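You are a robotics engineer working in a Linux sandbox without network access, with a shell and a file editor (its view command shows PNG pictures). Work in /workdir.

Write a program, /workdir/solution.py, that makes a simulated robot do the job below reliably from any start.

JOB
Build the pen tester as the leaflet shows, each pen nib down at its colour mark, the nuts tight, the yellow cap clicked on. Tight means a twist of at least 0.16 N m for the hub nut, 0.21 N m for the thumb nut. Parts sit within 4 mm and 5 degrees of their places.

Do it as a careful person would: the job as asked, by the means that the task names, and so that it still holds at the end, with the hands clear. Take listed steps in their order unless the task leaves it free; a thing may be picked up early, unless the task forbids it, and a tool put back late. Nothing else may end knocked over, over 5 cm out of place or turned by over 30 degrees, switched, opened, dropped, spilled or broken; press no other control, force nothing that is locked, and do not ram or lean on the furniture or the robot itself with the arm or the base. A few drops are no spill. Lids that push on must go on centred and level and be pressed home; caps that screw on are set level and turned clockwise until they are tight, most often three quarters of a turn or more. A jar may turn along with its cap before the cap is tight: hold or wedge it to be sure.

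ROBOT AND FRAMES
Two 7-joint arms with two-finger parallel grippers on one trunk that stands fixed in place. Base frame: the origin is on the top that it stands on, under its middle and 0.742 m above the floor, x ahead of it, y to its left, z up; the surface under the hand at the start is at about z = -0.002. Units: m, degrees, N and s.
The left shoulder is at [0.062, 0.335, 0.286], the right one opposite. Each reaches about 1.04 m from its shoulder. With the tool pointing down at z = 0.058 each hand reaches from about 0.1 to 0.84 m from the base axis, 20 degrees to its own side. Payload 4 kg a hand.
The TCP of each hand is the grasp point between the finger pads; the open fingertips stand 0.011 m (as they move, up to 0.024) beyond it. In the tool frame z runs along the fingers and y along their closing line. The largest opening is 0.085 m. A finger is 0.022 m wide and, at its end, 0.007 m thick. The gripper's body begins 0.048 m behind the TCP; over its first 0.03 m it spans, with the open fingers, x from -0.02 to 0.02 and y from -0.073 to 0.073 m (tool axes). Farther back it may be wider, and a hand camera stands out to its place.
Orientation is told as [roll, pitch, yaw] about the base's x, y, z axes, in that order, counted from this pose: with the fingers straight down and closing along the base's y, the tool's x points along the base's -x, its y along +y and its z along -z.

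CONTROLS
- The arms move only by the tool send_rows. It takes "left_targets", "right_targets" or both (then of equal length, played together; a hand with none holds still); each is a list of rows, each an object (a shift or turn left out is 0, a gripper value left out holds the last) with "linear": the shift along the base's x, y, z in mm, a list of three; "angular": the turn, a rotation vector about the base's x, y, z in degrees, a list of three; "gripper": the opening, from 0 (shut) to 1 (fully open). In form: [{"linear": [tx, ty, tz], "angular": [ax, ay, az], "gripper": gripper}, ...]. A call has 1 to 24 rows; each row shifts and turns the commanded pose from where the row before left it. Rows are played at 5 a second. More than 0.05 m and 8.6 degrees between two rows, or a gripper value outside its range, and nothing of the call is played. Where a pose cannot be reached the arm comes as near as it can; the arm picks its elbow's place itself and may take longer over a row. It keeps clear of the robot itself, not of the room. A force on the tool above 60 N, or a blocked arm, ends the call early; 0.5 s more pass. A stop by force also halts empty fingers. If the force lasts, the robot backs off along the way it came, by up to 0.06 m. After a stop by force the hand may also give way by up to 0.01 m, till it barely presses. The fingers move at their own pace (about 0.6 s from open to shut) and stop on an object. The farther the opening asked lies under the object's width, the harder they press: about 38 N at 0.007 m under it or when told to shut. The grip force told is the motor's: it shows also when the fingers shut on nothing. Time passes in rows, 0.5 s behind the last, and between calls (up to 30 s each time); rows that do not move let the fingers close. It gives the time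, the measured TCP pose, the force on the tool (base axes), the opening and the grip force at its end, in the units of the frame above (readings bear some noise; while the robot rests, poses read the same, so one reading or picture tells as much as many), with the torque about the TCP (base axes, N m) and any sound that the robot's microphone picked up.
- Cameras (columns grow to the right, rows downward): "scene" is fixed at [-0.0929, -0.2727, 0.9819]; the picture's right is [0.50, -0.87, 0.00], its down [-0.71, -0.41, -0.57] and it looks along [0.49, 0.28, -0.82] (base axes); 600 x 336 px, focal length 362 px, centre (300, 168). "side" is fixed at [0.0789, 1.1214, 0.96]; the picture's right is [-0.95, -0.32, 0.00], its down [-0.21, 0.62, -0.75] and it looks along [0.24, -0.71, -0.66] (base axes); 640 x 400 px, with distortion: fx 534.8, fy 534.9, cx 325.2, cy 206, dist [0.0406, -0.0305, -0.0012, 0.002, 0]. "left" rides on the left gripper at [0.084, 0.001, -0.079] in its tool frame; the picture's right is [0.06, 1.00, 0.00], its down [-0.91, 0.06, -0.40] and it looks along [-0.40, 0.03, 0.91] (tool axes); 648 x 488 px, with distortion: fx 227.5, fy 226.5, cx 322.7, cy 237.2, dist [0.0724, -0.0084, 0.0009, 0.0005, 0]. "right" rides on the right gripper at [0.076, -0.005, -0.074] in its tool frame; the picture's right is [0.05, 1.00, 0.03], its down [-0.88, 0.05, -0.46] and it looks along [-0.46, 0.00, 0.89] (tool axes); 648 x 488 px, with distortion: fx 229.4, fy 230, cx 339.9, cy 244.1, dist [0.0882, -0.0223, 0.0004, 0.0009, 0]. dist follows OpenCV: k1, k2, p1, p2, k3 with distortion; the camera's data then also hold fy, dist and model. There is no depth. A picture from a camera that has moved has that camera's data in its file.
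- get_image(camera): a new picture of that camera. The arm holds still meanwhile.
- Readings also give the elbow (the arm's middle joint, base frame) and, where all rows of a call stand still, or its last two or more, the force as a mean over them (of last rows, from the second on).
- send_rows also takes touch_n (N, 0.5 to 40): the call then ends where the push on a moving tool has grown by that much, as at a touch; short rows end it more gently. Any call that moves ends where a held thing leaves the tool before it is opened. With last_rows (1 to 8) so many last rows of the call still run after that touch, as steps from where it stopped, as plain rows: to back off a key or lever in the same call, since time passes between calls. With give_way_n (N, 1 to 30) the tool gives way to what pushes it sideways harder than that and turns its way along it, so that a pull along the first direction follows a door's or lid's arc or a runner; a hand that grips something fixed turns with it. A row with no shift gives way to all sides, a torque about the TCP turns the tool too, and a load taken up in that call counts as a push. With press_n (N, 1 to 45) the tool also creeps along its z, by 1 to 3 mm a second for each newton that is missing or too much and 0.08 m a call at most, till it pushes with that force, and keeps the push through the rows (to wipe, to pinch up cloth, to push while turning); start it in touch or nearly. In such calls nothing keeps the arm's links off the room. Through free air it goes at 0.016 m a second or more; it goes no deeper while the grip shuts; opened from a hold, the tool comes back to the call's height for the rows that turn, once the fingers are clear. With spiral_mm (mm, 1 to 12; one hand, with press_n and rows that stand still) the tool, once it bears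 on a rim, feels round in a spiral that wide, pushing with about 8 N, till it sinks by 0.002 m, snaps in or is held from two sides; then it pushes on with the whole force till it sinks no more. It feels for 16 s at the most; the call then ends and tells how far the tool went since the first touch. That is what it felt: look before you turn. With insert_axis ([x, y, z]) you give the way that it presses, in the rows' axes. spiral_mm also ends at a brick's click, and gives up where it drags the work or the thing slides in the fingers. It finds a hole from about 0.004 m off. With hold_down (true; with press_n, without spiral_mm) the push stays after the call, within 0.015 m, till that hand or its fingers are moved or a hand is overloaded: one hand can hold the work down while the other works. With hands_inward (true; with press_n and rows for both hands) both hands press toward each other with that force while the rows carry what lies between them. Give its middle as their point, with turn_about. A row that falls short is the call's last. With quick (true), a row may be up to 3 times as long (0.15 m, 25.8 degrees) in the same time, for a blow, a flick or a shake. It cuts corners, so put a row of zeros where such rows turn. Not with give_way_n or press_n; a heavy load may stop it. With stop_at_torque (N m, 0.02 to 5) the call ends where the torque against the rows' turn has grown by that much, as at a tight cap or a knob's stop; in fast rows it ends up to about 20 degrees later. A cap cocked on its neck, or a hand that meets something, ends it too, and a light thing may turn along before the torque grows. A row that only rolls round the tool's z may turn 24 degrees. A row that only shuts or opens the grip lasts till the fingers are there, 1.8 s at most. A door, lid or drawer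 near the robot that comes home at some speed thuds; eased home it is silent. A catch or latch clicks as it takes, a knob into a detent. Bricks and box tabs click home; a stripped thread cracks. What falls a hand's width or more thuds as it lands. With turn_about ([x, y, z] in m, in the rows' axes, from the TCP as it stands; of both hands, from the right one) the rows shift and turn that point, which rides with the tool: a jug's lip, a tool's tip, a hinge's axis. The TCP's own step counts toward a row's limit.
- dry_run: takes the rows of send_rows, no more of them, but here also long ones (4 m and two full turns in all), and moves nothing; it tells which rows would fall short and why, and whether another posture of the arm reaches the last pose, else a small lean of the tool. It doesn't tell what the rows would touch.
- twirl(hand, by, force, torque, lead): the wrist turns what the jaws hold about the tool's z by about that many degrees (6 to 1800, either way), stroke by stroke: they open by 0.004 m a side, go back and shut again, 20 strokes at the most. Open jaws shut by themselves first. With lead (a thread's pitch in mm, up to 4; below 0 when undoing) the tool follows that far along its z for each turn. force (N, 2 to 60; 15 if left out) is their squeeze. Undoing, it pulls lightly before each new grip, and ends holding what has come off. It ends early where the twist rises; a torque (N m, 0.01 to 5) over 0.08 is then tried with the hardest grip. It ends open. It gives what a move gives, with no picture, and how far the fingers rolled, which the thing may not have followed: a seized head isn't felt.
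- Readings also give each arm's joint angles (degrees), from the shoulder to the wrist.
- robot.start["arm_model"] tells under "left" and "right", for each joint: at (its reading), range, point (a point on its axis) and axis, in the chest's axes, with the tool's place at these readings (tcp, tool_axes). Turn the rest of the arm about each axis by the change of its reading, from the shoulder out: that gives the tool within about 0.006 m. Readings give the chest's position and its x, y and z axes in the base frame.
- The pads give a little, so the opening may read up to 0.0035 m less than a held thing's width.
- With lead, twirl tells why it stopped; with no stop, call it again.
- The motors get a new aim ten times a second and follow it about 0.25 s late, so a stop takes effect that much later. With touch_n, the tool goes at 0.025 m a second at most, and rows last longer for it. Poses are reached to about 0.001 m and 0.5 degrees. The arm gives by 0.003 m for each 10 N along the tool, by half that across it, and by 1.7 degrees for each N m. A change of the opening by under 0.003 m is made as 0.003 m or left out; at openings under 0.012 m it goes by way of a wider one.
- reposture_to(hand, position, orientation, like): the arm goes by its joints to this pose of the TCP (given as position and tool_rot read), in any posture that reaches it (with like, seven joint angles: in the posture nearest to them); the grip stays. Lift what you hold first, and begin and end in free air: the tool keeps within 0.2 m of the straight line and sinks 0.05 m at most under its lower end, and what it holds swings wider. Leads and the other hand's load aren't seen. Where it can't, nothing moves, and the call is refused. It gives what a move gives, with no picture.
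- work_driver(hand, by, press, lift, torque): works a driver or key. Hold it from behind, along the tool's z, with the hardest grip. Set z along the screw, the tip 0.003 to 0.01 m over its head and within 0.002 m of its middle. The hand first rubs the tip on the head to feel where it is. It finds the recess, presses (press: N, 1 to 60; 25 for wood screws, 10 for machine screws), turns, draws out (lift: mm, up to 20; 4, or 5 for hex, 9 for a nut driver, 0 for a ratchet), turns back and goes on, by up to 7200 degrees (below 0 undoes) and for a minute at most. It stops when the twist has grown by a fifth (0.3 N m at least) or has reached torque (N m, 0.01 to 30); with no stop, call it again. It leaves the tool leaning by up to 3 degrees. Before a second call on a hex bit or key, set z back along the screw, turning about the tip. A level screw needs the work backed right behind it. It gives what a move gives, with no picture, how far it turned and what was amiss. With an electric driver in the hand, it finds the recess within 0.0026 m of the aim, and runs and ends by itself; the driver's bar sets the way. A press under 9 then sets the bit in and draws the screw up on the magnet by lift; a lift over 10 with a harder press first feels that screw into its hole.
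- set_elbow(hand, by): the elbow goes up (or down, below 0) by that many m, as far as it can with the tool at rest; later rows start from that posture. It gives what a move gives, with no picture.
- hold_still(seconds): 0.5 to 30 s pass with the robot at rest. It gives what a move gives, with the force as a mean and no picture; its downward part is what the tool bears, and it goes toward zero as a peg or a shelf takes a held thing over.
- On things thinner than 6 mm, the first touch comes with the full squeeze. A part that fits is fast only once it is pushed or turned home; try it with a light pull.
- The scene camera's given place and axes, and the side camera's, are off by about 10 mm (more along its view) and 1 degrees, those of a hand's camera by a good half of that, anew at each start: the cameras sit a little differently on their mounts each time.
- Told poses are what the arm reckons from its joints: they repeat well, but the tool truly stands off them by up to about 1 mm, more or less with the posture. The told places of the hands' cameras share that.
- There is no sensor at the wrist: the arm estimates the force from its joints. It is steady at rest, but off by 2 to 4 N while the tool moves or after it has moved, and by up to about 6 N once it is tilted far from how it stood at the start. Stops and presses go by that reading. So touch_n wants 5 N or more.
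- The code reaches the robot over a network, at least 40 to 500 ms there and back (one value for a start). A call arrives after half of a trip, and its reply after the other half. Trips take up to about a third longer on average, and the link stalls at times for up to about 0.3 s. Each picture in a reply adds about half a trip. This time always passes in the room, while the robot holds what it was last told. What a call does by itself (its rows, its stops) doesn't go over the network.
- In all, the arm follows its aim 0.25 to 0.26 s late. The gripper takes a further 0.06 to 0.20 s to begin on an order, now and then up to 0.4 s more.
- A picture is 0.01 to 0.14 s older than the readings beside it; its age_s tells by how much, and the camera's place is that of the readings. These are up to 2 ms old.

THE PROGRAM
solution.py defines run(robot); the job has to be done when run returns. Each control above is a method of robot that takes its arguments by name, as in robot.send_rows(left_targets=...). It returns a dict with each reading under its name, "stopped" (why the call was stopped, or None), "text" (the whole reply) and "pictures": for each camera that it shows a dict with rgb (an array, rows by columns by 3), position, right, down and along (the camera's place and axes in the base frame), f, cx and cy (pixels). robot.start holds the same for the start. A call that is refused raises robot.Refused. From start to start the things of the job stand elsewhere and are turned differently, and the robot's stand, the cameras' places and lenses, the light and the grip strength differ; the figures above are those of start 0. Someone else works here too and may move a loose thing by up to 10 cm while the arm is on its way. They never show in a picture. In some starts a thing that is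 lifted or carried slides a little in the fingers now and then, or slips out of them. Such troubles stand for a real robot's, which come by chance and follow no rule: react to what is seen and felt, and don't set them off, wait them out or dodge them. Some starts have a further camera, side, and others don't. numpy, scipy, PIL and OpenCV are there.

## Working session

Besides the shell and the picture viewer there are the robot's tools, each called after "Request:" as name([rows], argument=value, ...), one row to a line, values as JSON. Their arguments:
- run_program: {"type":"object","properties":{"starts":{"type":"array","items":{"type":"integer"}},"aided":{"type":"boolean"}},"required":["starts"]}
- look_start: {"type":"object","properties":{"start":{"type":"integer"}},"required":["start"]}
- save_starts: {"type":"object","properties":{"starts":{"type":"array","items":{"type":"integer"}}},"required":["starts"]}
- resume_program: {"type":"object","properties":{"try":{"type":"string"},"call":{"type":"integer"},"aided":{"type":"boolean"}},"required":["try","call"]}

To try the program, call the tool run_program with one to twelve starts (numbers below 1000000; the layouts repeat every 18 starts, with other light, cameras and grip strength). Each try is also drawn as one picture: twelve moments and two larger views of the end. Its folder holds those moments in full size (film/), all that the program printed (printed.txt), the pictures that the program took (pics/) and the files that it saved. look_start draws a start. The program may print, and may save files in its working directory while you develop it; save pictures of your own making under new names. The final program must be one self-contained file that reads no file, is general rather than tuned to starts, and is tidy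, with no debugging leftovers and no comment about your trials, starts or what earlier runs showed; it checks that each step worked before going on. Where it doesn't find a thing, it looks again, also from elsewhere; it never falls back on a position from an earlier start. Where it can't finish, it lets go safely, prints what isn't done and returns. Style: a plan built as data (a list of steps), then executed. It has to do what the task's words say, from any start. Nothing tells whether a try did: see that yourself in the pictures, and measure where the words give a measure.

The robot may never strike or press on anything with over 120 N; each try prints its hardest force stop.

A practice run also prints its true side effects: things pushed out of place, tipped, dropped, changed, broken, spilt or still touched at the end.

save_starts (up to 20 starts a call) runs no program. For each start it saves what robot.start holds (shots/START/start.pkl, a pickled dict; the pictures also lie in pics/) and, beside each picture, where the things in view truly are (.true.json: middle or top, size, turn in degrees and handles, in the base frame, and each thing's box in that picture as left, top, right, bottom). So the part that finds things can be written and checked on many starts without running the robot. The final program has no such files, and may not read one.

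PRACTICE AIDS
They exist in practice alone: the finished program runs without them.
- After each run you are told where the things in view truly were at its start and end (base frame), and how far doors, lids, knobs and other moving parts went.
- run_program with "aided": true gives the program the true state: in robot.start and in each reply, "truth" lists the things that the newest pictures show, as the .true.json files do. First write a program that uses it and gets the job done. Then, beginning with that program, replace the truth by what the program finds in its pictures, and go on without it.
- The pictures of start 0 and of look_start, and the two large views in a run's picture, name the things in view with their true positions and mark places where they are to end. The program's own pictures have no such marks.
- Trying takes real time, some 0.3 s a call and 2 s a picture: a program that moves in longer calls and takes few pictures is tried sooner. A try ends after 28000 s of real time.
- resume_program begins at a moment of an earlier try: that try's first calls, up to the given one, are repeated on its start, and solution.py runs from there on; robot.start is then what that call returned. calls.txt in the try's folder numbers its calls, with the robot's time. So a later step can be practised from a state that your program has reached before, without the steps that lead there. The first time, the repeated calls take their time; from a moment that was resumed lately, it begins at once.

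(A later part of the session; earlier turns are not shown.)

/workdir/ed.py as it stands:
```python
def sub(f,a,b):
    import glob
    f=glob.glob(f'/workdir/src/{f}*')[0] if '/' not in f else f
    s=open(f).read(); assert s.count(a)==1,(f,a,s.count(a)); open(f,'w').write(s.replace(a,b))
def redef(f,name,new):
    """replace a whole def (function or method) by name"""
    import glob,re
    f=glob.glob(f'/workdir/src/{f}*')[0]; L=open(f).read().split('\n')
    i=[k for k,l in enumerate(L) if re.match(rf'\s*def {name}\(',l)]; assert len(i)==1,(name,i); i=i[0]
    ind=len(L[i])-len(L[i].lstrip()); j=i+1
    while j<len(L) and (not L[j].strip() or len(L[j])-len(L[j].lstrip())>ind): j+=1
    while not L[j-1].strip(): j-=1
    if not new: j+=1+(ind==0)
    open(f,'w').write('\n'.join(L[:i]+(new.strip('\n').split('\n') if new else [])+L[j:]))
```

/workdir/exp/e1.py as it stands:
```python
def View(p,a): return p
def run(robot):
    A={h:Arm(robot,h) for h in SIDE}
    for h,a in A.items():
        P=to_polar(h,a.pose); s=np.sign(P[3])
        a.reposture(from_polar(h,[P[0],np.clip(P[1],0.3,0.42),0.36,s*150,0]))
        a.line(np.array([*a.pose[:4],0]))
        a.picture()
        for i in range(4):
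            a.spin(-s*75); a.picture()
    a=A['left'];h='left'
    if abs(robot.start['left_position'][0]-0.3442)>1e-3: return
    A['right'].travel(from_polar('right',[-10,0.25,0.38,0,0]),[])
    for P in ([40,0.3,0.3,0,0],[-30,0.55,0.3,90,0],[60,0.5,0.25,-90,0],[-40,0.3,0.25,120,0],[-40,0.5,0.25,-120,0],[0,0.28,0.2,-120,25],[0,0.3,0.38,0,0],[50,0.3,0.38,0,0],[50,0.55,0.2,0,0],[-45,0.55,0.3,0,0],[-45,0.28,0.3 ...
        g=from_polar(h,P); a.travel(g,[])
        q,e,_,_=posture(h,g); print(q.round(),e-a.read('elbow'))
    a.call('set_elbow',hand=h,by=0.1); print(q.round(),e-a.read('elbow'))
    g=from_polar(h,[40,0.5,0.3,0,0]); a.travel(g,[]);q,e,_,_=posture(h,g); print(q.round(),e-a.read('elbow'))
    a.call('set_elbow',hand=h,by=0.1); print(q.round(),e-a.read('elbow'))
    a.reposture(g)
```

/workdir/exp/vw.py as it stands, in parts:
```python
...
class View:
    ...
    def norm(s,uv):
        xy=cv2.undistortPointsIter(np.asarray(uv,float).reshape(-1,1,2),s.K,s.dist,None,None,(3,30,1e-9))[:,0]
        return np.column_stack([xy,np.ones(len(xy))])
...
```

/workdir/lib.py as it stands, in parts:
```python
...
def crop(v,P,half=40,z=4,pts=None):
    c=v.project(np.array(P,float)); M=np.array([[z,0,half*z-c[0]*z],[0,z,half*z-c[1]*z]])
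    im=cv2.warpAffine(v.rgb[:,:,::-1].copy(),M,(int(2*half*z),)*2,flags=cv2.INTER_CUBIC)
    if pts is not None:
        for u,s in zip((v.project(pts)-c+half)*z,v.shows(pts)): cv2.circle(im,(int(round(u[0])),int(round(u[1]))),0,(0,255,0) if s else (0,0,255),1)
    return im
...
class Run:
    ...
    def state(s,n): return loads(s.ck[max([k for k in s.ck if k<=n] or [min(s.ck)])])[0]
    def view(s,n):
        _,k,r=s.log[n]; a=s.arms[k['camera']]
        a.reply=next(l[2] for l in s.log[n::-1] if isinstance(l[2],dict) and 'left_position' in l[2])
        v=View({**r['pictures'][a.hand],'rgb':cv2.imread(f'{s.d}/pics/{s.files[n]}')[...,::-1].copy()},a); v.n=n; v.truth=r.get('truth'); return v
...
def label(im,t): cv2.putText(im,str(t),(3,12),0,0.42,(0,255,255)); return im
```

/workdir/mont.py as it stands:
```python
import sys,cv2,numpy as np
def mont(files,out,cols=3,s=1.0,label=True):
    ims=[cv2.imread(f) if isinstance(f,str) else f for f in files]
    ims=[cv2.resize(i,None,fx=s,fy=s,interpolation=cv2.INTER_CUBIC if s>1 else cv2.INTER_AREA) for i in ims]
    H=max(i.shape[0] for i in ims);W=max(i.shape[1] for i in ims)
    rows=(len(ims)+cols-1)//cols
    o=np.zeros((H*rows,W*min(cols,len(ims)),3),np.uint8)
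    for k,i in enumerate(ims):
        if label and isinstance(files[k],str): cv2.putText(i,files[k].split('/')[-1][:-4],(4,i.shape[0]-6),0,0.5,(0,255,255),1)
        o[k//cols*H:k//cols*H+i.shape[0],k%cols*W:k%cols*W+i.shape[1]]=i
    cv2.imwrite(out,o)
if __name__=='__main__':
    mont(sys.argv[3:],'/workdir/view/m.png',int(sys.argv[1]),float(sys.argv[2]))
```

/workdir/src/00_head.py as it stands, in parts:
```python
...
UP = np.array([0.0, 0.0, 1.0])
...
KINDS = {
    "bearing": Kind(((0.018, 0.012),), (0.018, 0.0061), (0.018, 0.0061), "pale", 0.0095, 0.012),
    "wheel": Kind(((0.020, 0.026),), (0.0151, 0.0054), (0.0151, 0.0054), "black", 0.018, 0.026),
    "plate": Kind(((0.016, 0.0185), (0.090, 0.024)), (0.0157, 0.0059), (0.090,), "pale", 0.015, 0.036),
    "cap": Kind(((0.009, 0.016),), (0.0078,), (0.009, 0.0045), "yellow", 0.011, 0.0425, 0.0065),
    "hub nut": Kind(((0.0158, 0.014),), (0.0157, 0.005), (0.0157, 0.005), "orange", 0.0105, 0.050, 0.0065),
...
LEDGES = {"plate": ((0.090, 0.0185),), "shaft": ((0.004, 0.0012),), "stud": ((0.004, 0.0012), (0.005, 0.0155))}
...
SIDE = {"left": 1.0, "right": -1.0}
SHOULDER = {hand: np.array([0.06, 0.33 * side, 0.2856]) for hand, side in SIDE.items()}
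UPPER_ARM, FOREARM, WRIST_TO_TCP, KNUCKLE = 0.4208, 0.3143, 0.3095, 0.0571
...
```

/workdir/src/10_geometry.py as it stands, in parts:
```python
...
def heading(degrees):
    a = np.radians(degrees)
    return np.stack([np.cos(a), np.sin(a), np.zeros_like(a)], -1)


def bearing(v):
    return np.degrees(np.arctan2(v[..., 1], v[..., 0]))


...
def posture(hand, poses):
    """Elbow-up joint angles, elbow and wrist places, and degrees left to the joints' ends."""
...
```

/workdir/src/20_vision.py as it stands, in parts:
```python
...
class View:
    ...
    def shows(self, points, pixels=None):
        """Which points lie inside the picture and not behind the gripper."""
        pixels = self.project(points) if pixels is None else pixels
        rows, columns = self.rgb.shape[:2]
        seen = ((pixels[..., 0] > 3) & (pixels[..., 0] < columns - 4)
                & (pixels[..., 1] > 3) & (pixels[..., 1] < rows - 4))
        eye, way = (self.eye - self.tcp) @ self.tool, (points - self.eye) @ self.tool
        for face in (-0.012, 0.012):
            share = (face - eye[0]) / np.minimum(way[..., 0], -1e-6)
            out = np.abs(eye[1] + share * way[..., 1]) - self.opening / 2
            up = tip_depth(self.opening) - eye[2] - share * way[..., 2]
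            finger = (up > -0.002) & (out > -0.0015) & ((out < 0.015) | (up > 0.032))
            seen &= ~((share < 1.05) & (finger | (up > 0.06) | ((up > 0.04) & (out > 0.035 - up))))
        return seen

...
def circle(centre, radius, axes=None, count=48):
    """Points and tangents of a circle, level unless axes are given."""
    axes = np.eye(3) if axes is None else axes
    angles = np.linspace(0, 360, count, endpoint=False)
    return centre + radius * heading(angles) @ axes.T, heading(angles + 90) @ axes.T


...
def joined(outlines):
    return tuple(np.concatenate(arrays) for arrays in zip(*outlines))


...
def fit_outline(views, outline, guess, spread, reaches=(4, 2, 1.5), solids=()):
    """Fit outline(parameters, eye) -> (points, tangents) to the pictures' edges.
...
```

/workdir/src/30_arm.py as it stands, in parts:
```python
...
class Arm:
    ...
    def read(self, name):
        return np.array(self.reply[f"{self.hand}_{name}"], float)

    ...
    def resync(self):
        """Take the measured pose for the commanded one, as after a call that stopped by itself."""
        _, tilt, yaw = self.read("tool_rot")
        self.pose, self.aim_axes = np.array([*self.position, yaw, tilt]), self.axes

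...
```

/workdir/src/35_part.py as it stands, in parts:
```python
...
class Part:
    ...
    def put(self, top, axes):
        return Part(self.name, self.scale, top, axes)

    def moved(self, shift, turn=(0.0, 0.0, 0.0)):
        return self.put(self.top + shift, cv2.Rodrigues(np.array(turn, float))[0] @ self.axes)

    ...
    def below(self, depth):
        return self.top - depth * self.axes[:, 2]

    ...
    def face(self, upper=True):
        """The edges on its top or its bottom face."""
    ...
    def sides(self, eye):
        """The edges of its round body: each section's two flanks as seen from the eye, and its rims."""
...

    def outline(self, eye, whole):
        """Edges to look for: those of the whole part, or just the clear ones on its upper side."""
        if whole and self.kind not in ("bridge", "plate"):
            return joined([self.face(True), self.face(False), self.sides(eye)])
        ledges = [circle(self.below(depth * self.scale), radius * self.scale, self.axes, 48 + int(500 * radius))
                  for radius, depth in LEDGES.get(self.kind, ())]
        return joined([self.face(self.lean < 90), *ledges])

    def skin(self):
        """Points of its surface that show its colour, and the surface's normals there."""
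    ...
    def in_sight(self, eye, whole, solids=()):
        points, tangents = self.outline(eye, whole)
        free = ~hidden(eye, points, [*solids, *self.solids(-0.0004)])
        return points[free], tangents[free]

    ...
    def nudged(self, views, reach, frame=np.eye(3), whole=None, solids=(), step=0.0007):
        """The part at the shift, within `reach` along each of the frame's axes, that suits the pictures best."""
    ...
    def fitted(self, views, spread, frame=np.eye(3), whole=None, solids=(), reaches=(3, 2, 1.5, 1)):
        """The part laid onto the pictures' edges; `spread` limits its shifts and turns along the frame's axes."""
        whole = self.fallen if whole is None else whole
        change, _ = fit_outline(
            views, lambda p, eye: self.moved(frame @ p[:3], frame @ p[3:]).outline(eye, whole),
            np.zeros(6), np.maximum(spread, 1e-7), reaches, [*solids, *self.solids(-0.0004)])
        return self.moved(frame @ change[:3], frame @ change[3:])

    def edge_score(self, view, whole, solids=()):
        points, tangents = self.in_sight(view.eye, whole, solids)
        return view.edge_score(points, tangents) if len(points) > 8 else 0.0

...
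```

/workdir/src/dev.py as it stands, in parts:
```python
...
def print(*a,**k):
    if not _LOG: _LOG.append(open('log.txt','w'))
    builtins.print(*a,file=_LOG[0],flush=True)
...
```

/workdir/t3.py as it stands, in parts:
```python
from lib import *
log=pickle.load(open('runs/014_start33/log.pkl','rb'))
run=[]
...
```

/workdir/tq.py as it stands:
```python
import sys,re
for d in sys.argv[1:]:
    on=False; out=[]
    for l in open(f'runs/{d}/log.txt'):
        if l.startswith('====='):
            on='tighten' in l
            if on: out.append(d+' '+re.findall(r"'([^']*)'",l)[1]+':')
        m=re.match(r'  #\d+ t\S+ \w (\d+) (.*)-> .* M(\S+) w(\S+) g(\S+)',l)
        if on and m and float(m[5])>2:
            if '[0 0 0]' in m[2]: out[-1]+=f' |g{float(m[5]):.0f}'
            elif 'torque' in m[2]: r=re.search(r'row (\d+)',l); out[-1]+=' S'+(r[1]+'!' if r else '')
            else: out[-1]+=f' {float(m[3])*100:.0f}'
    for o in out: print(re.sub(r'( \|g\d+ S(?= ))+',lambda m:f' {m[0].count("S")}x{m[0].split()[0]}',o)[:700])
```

```bash
cd /workdir && grep -l set_elbow -r exp runs/*/log.txt runs/*/printed.txt runs/*/calls.txt 2>/dev/null; grep -h "set_elbow" runs/*/log.txt runs/*/printed.txt 2>/dev/null | cut -c1-330 | head -24
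```

```text
exp/e1.py
runs/005_start3/printed.txt
runs/005_start3/calls.txt
  #40 t91.5 l set_elbow   {'by': 0.1} -> [0.2725, 0.5121, 0.3587] [-0.2, -0.5, -140.1] F[3.0, -1.3, -0.6] M0.02 w0.0851 g0.1 q[0, -6, 36, 102, 4, 84, -4] 
  #42 t95.5 l set_elbow   {'by': 0.1} -> [0.4412, 0.6535, 0.2984] [-0.2, -0.3, -140.1] F[0.8, -1.0, -0.9] M-0.04 w0.0851 g0.0 q[-21, 29, 33, 73, -15, 82, 13] 
```

```bash
cd /workdir && grep -B1 -A1 "set_elbow" runs/005_start3/printed.txt | cut -c1-250; grep -n -B3 -A3 set_elbow exp/e1.py; python3 - <<'E'
import pickle,glob,numpy as np
np.set_printoptions(suppress=True,precision=3)
log=pickle.load(open('runs/005_start3/log.pkl','rb'))
for i,(n,k,r) in enumerate(log):
    if n=='set_elbow':
        print(log[i-1][2]['left_elbow'],r['left_elbow'],r['t']-log[i-1][2]['t']); print(r['text'][-400:])
E
```

```text
[-40.  -4.  -0. 101.   0.  83.  -0.] [ 0.0183 -0.0278  0.0012]
  #40 t91.5 l set_elbow   {'by': 0.1} -> [0.2725, 0.5121, 0.3587] [-0.2, -0.5, -140.1] F[3.0, -1.3, -0.6] M0.02 w0.0851 g0.1 q[0, -6, 36, 102, 4, 84, -4] 
[-40.  -4.  -0. 101.   0.  83.  -0.] [ 0.0183 -0.0278  0.0012]
--
[-40.  27.   0.  73.   0.  81.  -0.] [-0.0566  0.051   0.013 ]
  #42 t95.5 l set_elbow   {'by': 0.1} -> [0.4412, 0.6535, 0.2984] [-0.2, -0.3, -140.1] F[0.8, -1.0, -0.9] M-0.04 w0.0851 g0.0 q[-21, 29, 33, 73, -15, 82, 13] 
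[-40.  27.   0.  73.   0.  81.  -0.] [-0.0456  0.0432  0.0083]
14-    for P in ([40,0.3,0.3,0,0],[-30,0.55,0.3,90,0],[60,0.5,0.25,-90,0],[-40,0.3,0.25,120,0],[-40,0.5,0.25,-120,0],[0,0.28,0.2,-120,25],[0,0.3,0.38,0,0],[50,0.3,0.38,0,0],[50,0.55,0.2,0,0],[-45,0.55,0.3,0,0],[-45,0.28,0.36,0,0],[40,0.28,0.36,0,0]):
15-        g=from_polar(h,P); a.travel(g,[])
16-        q,e,_,_=posture(h,g); print(q.round(),e-a.read('elbow'))
17:    a.call('set_elbow',hand=h,by=0.1); print(q.round(),e-a.read('elbow'))
18-    g=from_polar(h,[40,0.5,0.3,0,0]); a.travel(g,[]);q,e,_,_=posture(h,g); print(q.round(),e-a.read('elbow'))
19:    a.call('set_elbow',hand=h,by=0.1); print(q.round(),e-a.read('elbow'))
20-    a.reposture(g)
[0.017, 0.3371, 0.704] [0.017, 0.3371, 0.704] 1.0
ight_position: [0.3059, -0.3728, 0.3795]
right_tool_rot: [0.0, 0.1, 169.8]
right_wrist_force: [1.1, 0.4, -0.3]
right_moment: [0.02, 0.05, -0.04]
right_grip_width: 0.0851
right_finger_force: 0.1
right_joint angles: [107.3, 16.7, 139.4, 102.4, -10.8, 90.4, 23.0]
right_elbow: [0.0389, -0.206, 0.688]
chest position: [0.0, -0.0001, 0.2859]
chest axes: [[1.0, 0.0, 0.0], [0.0, 1.0, 0.0], [0.0, 0.0, 1.0]]
[0.2621, 0.4011, 0.6481] [0.2511, 0.4089, 0.6528] 1.4000000000000057
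ight_position: [0.3059, -0.3729, 0.3795]
right_tool_rot: [0.0, 0.1, 169.7]
right_wrist_force: [1.2, 0.4, -0.2]
right_moment: [0.03, 0.07, -0.03]
right_grip_width: 0.0851
right_finger_force: 0.2
right_joint angles: [107.3, 16.7, 139.4, 102.4, -10.8, 90.4, 23.1]
right_elbow: [0.0389, -0.206, 0.688]
chest position: [0.0, -0.0001, 0.2859]
chest axes: [[1.0, 0.0, 0.0], [0.0, 1.0, 0.0], [0.0, 0.0, 1.0]]
```

```bash
cd /workdir && python3 tq.py 014_start3 013_start18 013_start35 | cut -c1-420; cat > t5.py <<'E'
from lib import *
def tool_frames(hand, joints):
    a = joints * np.array([-SIDE[hand], 1, SIDE[hand], 1, SIDE[hand], 1, SIDE[hand]])
    upper = Rotation.from_euler("ZY", a[:, :2], degrees=True)
    fore = upper * Rotation.from_euler("ZY", a[:, 2:4], degrees=True)
    tool = fore * Rotation.from_euler("ZYZ", a[:, 4:], degrees=True)
    return SHOULDER[hand] + upper.apply(UPPER_ARM*UP) + fore.apply(FOREARM*UP) + tool.apply(WRIST_TO_TCP*UP), tool.as_matrix()
R=Run('014_start34')
for n in (207,212,217,218,219,220,222,233,234,235,236):
    _,k,r=R.log[n]; h='left' if 'left_targets' in k else 'right'
    a=R.arms[h]; a.reply=r; a.resync(); q=a.read('joint angles')
    p,ax=tool_frames(h,q[None]); want=posture(h,a.pose)[0]
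    P,A=tool_frames(h,np.linspace(q,want,9))
    print(n,(1000*(p[0]-a.position)).round(),np.diag(ax[0].T@a.axes).round(2),(want-q).round(),(1000*(P[4]-P[0])).round(), (1000*np.linalg.norm(P-P[0],axis=1).max()).round())
E
python3 t5.py
```

```text
014_start3 hub nut: 7x|g16 |g17 S24! |g43 29 22 13 43 80
207 [-0.  2. -0.] [-1. -1.  1.] [ -8.   0. -10.  -0.   1.   0.  -2.] [ 0. -1. -0.] 2.0
212 [-0.  3.  1.] [-1. -1.  1.] [ -9.  -0. -12.  -0.   6.  -0.  -8.] [-0. -1. -1.] 3.0
217 [-10.  -2.  -5.] [-1. -1.  1.] [-87.  18. -54.  -1. -21.  -7.  35.] [  0. -18.  27.] 32.0
218 [ 17. -17.  -1.] [-1. -1.  1.] [145. -13. 145.   1.  -4.  -0.   1.] [ -7.  10. -27.] 29.0
219 [ 21. -10.   2.] [-1. -1.  1.] [159.  34. 148.   1.  12.  -1. -16.] [ -9.  12. 110.] 111.0
220 [ 22. -11.   3.] [-1. -1.  1.] [165.  76. 151.   0.  21.  -3. -20.] [-19.  -6. 333.] 334.0
222 [23. -6.  4.] [-1. -1.  1.] [165.  77. 150.   0.  22.  -4. -21.] [-18.  -8. 338.] 338.0
233 [ 17. -16.  -3.] [-1. -1.  1.] [119. -51. 148.   1. -15.  -9.  29.] [  9.  22. -56.] 64.0
234 [ -2. -21.  -7.] [-1. -1.  1.] [ 66. -58. 132.   1. -32. -20.  66.] [ 27.  21. -59.] 69.0
235 [-3. 16. -8.] [-1. -1.  1.] [-132.   53.  -92.   -2.  -37.  -10.   33.] [-77. -13. 157.] 176.0
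236 [ 7. 13. -9.] [-1. -1.  1.] [-146.   74.  -95.   -2.  -48.  -13.   30.] [-130.   61.  261.] 298.0
```

```bash
cd /workdir && cat > t6.py <<'E'
from lib import *
for d in ('013_start18','013_start35','014_start3','014_start33','014_start34'):
    R=Run(d); last=None
    for kind,n,part,seen,vs in R.notes:
        if kind!='grip': continue
        v=R.view(vs[0])
        near=part.fitted([v],[0.0007,0.0005,0.0007,0,0.01,0],v.tool,True,reaches=(2,1.5,1))
        s=((seen.top-part.top)@v.tool*1000).round(1); s2=((near.top-part.top)@v.tool*1000).round(1)
        if np.abs(s).max()>2.2: print(d[4:],n,part.name,s,round(seen.edge_score(v,True),2),'near',s2,round(near.edge_score(v,True),2))
E
python3 t6.py
```

```text
start3 176 plate [-0.5  0.1  2.6] 0.51 near [0.2 0.4 0.8] 0.26
start3 203 cap [-2.3  0.8  0.8] 0.39 near [-0.8  0.4 -0.6] 0.33
start3 369 bridge [-0.8 -0.   6.9] 0.22 near [-0.2 -0.4  0.1] 0.04
start3 371 bridge [-0.7  0.4  5.9] 0.27 near [-0.1 -0.1  0.1] 0.07
start33 100 bearing [-2.7  1.   2.1] 0.39 near [-0.3  0.2 -0.2] 0.33
start33 172 cap [-2.5  0.3  1.7] 0.53 near [-0.6 -0.  -0.3] 0.44
start33 174 cap [-2.7  0.8  1.8] 0.41 near [-0.6  0.4 -0.5] 0.35
start33 1304 pillar [-2.3  0.9  1.9] 0.39 near [0.3 0.4 0. ] 0.3
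start33 1388 bridge [1.2 1.1 5.8] 0.42 near [-0.1 -0.6 -0.1] 0.16
start33 1390 bridge [1.3 1.2 6. ] 0.52 near [-0.2 -0.4  0.2] 0.13
start33 1854 green pen [-3.4  1.2 -5.5] 0.4 near [0.1 1.  0.2] 0.32
start33 1856 green pen [-3.7  0.7 -1.7] 0.35 near [0.1 0.9 0.2] 0.33
start33 1869 blue pen [-5.8  0.5  4.4] 0.28 near [-0.2  0.5 -0. ] 0.2
start33 1874 blue pen [-2.5  1.3  0.4] 0.25 near [ 0.1  0.7 -0.4] 0.21
```

```bash
cd /workdir && cat > t6.py <<'E'
from lib import *
R=Run('014_start33'); ims=[]
for kind,n,part,seen,vs in R.notes:
    if 'pen' in part.name and n<1881:
        for k in vs:
            v=R.view(k); d=np.linalg.norm(v.eye-seen.top)
            h=int(0.03*228/d); 
            ims.append(label(cv2.resize(crop(v,seen.below(0.008),h,150/h,seen.in_sight(v.eye,kind=='grip')[0]),(300,300)),f'{kind} {k} {(1000*(seen.top-part.top)).round(1)}'))
            T=[t for t in v.truth if t['name']=='test pen' and np.linalg.norm(t['centre']-seen.middle)<0.02]
            print(kind,k,[(1000*(t['centre']-seen.middle)).round(1) for t in T],[t['tilt'] for t in T])
cv2.imwrite('view/a.png',np.vstack([np.hstack((ims+[0*ims[0]]*5)[i:i+5]) for i in range(0,len(ims),5)]))
E
python3 t6.py
```

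```text
locate 1846 [array([-0.1,  1.5,  1.2])] [1]
locate 1848 [array([-0.4,  1.2,  1.2])] [1]
grip 1851 [array([ 1.4, -0.7,  1.6])] [1]
grip 1854 [array([-0.1, -2. , -4.5])] [1]
grip 1856 [array([-1.3, -2.5, -1. ])] [1]
locate 1860 [array([ 1.3, -0. ,  2.3])] [0]
locate 1862 [array([ 1.3, -0. ,  2.3])] [0]
locate 1864 [array([-0.2,  2. ,  1.2])] [1]
locate 1866 [array([-1. ,  3.5,  1.2])] [1]
grip 1869 [array([ 0.7, -0.7,  5.6])] [1]
grip 1872 [array([ 1. , -0.3, -0.3])] [1]
grip 1874 [array([ 0.9, -1.3,  1.4])] [1]
locate 1878 [array([ 2.1, -0.1,  5. ])] [0]
locate 1880 [array([ 2.1, -0.1,  5. ])] [0]
```

View /workdir/view/a.png

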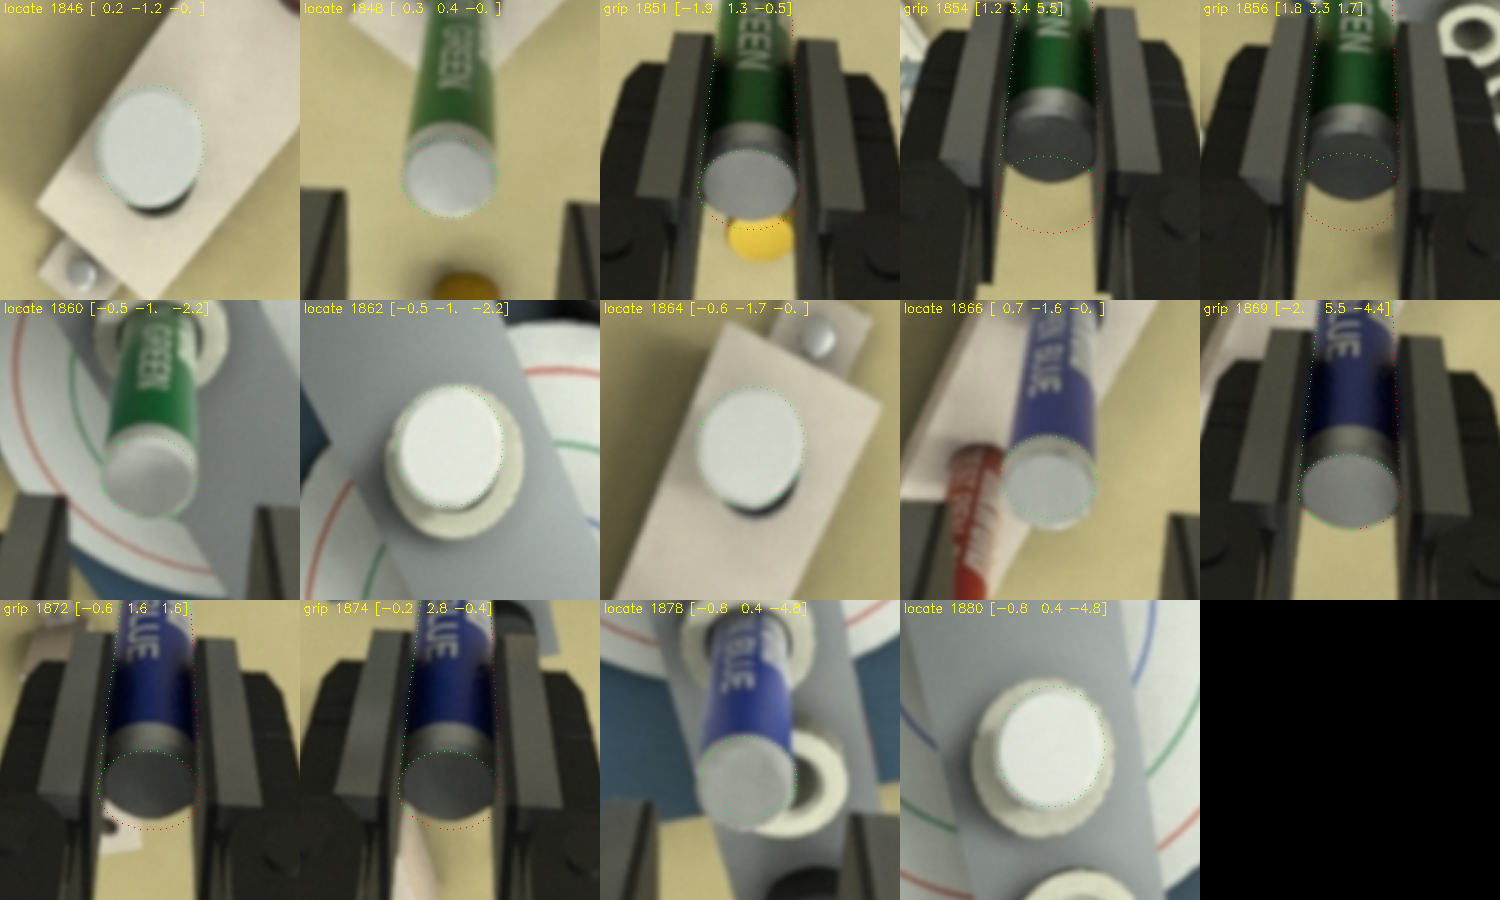

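```bash
cd /workdir && cat > t6.py <<'E'
from lib import *
R=Run('014_start33'); ims=[]; sc=R.state(1e9).bench.scale; print(sc)
for ks in ((1846,1848),(1860,1862),(1864,1866),(1878,1880)):
    V=[R.view(k) for k in ks]; part=[n[2] for n in R.notes if ks[0] in n[4]][0]
    t=[t for t in V[0].truth if t['name']=='test pen' and np.linalg.norm(t['centre']-part.middle)<0.02][0]
    part=part.moved(t['centre']-part.middle)
    def out(p,eye):
        a=bearing(eye-part.top)+np.linspace(-60,60,24); c=p[:3]-p[5]*UP
        return joined([circle(p[:3],p[3]),(c+p[4]*heading(a),heading(a+90))])
    p,q=fit_outline(V,out,[*part.top,0.0075*sc,0.0077*sc,0.004],[.001,.001,.001,.0005,.0005,.001],(3,2,1.5,1,1))
    print((1000*(p[:3]-part.top)).round(1),(1000*p[3:]/sc).round(2),q,t['size'],(p[2]-R.state(1e9).bench.origin[2])/sc)
    for v in V:
        h=int(0.02*228/np.linalg.norm(v.eye-part.top)); ims.append(cv2.resize(crop(v,part.top,h,150/h,out(p,v.eye)[0]),(300,300)))
cv2.imwrite('view/a.png',np.vstack([np.hstack(ims[i::2]) for i in (0,1)]))
E
python3 t6.py
```

```text
0.9336529247621069
[-0.2 -1.2 -0.7] [7.44 7.41 1.43] 0.5244913631015353 [0.015, 0.014, 0.128] 0.10725289502151544
[-1.2  0.1  0.3] [7.79 7.91 3.53] 0.5481744342380099 [0.015, 0.014, 0.128] 0.15652513642396382
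[ 0.1 -0.5 -1.1] [7.41 6.79 1.75] 0.4407694339752197 [0.015, 0.014, 0.128] 0.10682842901583786
[ 0.1 -0.2 -0.9] [7.84 7.66 4.3 ] 0.18473529815673828 [0.015, 0.014, 0.128] 0.1552511873042053
```

View /workdir/view/a.png

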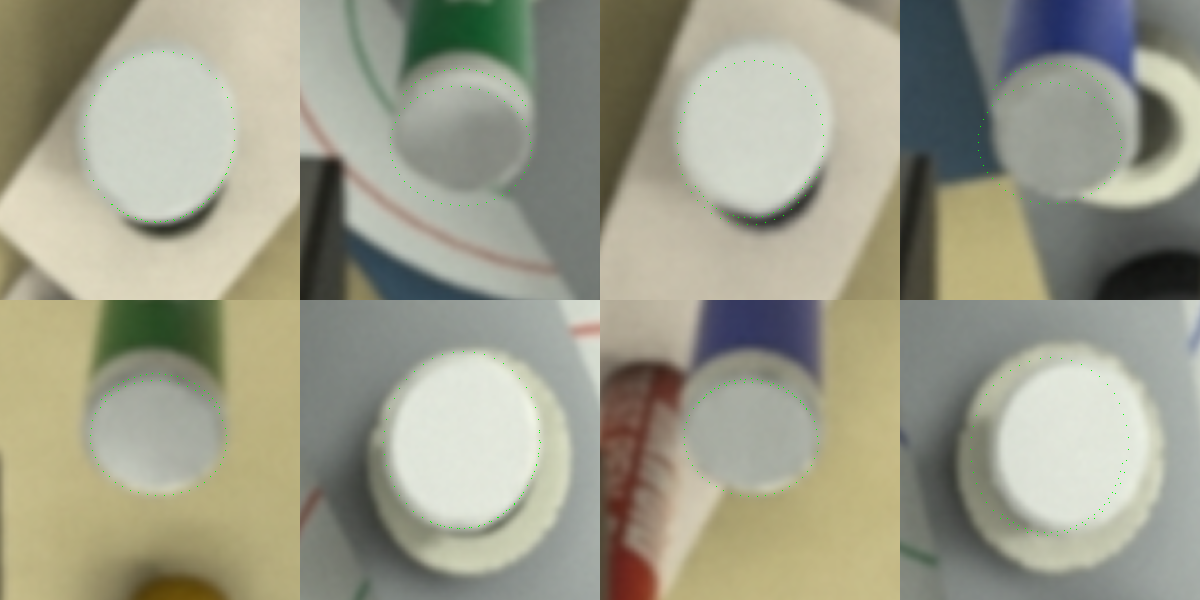

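```bash
cd /workdir && python3 - <<'E'
from ed import *
sub('20','((up > 0.04) & (out > 0.035 - up))','((up > 0.047) & (out > 0.042 - up))')
redef('35','outline','''
    def outline(self, eye, whole):
        """Edges to look for: those of the whole part, or just the clear ones on its upper side."""
        edges = [circle(self.below(depth * self.scale), radius * self.scale, self.axes, 48 + int(500 * radius))
                 for radius, depth in LEDGES.get(self.kind, ())]
        if whole and self.kind not in ("bridge", "plate"):
            edges += [self.face(self.lean >= 90), self.sides(eye)]
        return joined([self.face(self.lean < 90), *edges])
''')
E
cat > t6.py <<'E'
from lib import *
R=Run('014_start33'); ims=[]; sc=R.state(1e9).bench.scale
sets=[([R.view(k) for k in ks],[n[2] for n in R.notes if ks[0] in n[4] and 'pen' in n[2].name][0]) for ks in ((1846,1848),(1860,1862),(1864,1866),(1878,1880),(1851,),(1854,),(1869,),(1874,))]
for rt in (.0068,.0072,.0076):
  for rl in (.0076,.0079):
    for d in (.0035,.0042,.005):
        KINDS['pen']=KINDS['pen']._replace(top=(rt,)); LEDGES['pen']=((rl,d),); o=[];z=[]
        for V,p in sets:
            p=p.put(p.top,p.axes); rise=.004*(len(V)>1)
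            s=p.nudged(V,(.0035,.0035,rise)).fitted(V,[.001,.001,rise/4,0,0,0],reaches=(2,1.5,1))
            o.append(np.mean([s.edge_score(v,False) for v in V])); z.append(1000*(s.top-p.top)[2])
        print(rt,rl,d,np.round(o,2),np.mean(o).round(3),np.round(z[:4],1))
E
python3 t6.py
```

```text
0.0068 0.0076 0.0035 [0.37 0.38 0.41 0.39 0.39 0.23 0.35 0.28] 0.35 [ 1.  -1.   0.4  0.3]
0.0068 0.0076 0.0042 [0.37 0.39 0.43 0.39 0.47 0.28 0.42 0.33] 0.385 [-0.7 -0.6  0.4 -1.7]
0.0068 0.0076 0.005 [0.38 0.4  0.43 0.39 0.52 0.39 0.48 0.43] 0.426 [-0.6 -0.6  0.9 -1.5]
0.0068 0.0079 0.0035 [0.36 0.42 0.42 0.41 0.39 0.26 0.38 0.31] 0.369 [-0.6 -0.4  0.8 -1. ]
0.0068 0.0079 0.0042 [0.37 0.43 0.42 0.41 0.47 0.35 0.44 0.39] 0.411 [-0.5 -0.7  1.5 -1.1]
0.0068 0.0079 0.005 [0.38 0.43 0.43 0.43 0.5  0.4  0.49 0.44] 0.437 [ 0.1 -0.5  1.9 -0.7]
0.0072 0.0076 0.0035 [0.43 0.45 0.45 0.46 0.32 0.25 0.32 0.2 ] 0.361 [ 0.6 -0.9  1.6 -2.2]
0.0072 0.0076 0.0042 [0.45 0.45 0.47 0.44 0.39 0.31 0.38 0.3 ] 0.397 [ 0.4 -1.1  1.6 -2.3]
0.0072 0.0076 0.005 [0.46 0.45 0.49 0.44 0.48 0.37 0.47 0.38] 0.444 [ 0.3 -1.9  1.5 -1.7]
0.0072 0.0079 0.0035 [0.42 0.5  0.45 0.46 0.35 0.25 0.34 0.28] 0.382 [ 0.7 -0.6  1.8 -2.2]
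0.0072 0.0079 0.0042 [0.44 0.5  0.47 0.46 0.43 0.33 0.42 0.36] 0.425 [ 0.7 -1.1  1.6 -2. ]
0.0072 0.0079 0.005 [0.44 0.5  0.47 0.46 0.48 0.39 0.48 0.4 ] 0.453 [ 0.6 -1.2  1.6 -0.7]
0.0076 0.0076 0.0035 [0.43 0.51 0.45 0.47 0.26 0.31 0.25 0.3 ] 0.374 [ 0.2 -2.1  1.1 -3.1]
0.0076 0.0076 0.0042 [0.45 0.53 0.46 0.47 0.32 0.33 0.31 0.33] 0.399 [ 0.2 -2.5  0.8 -2.9]
0.0076 0.0076 0.005 [0.45 0.53 0.47 0.47 0.39 0.34 0.39 0.33] 0.422 [ 0.1 -2.   1.  -1.4]
0.0076 0.0079 0.0035 [0.42 0.51 0.44 0.47 0.31 0.33 0.29 0.32] 0.387 [ 0.2 -2.3  0.8 -3. ]
0.0076 0.0079 0.0042 [0.43 0.52 0.45 0.47 0.34 0.32 0.34 0.32] 0.4 [ 0.1 -2.1  1.1 -2.3]
0.0076 0.0079 0.005 [0.43 0.51 0.46 0.46 0.41 0.32 0.41 0.32] 0.417 [ 0.2 -1.6  1.3 -1. ]
```

```bash
cd /workdir && sed -i 's/for rt in (.0068,.0072,.0076)/for rt in (.0070,.0072,.0074)/; s/for rl in (.0076,.0079)/for rl in (.0079,)/; s/for d in (.0035,.0042,.005)/for d in (.005,.0055,.006,.0065)/' t6.py && python3 t6.py
```

```text
0.007 0.0079 0.005 [0.42 0.47 0.46 0.46 0.5  0.39 0.49 0.43] 0.451 [ 0.5 -1.   1.7 -0.8]
0.007 0.0079 0.0055 [0.42 0.46 0.46 0.45 0.49 0.39 0.49 0.44] 0.452 [ 0.9 -1.   2.  -0.2]
0.007 0.0079 0.006 [0.42 0.46 0.46 0.45 0.46 0.36 0.45 0.41] 0.435 [ 1.2 -0.8  2.2 -0.2]
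0.007 0.0079 0.0065 [0.42 0.46 0.46 0.45 0.4  0.31 0.39 0.34] 0.404 [ 1.3 -0.3  2.4 -0. ]
0.0072 0.0079 0.005 [0.44 0.5  0.47 0.46 0.48 0.39 0.48 0.4 ] 0.453 [ 0.6 -1.2  1.6 -0.7]
0.0072 0.0079 0.0055 [0.44 0.5  0.47 0.46 0.48 0.4  0.48 0.42] 0.458 [ 0.8 -1.1  1.7 -0.7]
0.0072 0.0079 0.006 [0.44 0.5  0.47 0.46 0.46 0.37 0.45 0.4 ] 0.444 [ 0.9 -0.8  2.  -0.4]
0.0072 0.0079 0.0065 [0.44 0.5  0.47 0.46 0.4  0.29 0.38 0.31] 0.406 [ 1.  -0.5  2.  -0.3]
0.0074 0.0079 0.005 [0.44 0.51 0.47 0.46 0.46 0.36 0.45 0.36] 0.439 [ 0.4 -1.4  1.5 -1. ]
0.0074 0.0079 0.0055 [0.44 0.51 0.47 0.46 0.45 0.36 0.45 0.37] 0.44 [ 0.5 -1.2  1.6 -1. ]
0.0074 0.0079 0.006 [0.45 0.51 0.47 0.46 0.44 0.34 0.44 0.35] 0.432 [ 0.6 -0.9  1.8 -0.6]
0.0074 0.0079 0.0065 [0.44 0.51 0.46 0.45 0.39 0.23 0.37 0.33] 0.398 [ 0.7 -0.5  1.9 -0.5]
```

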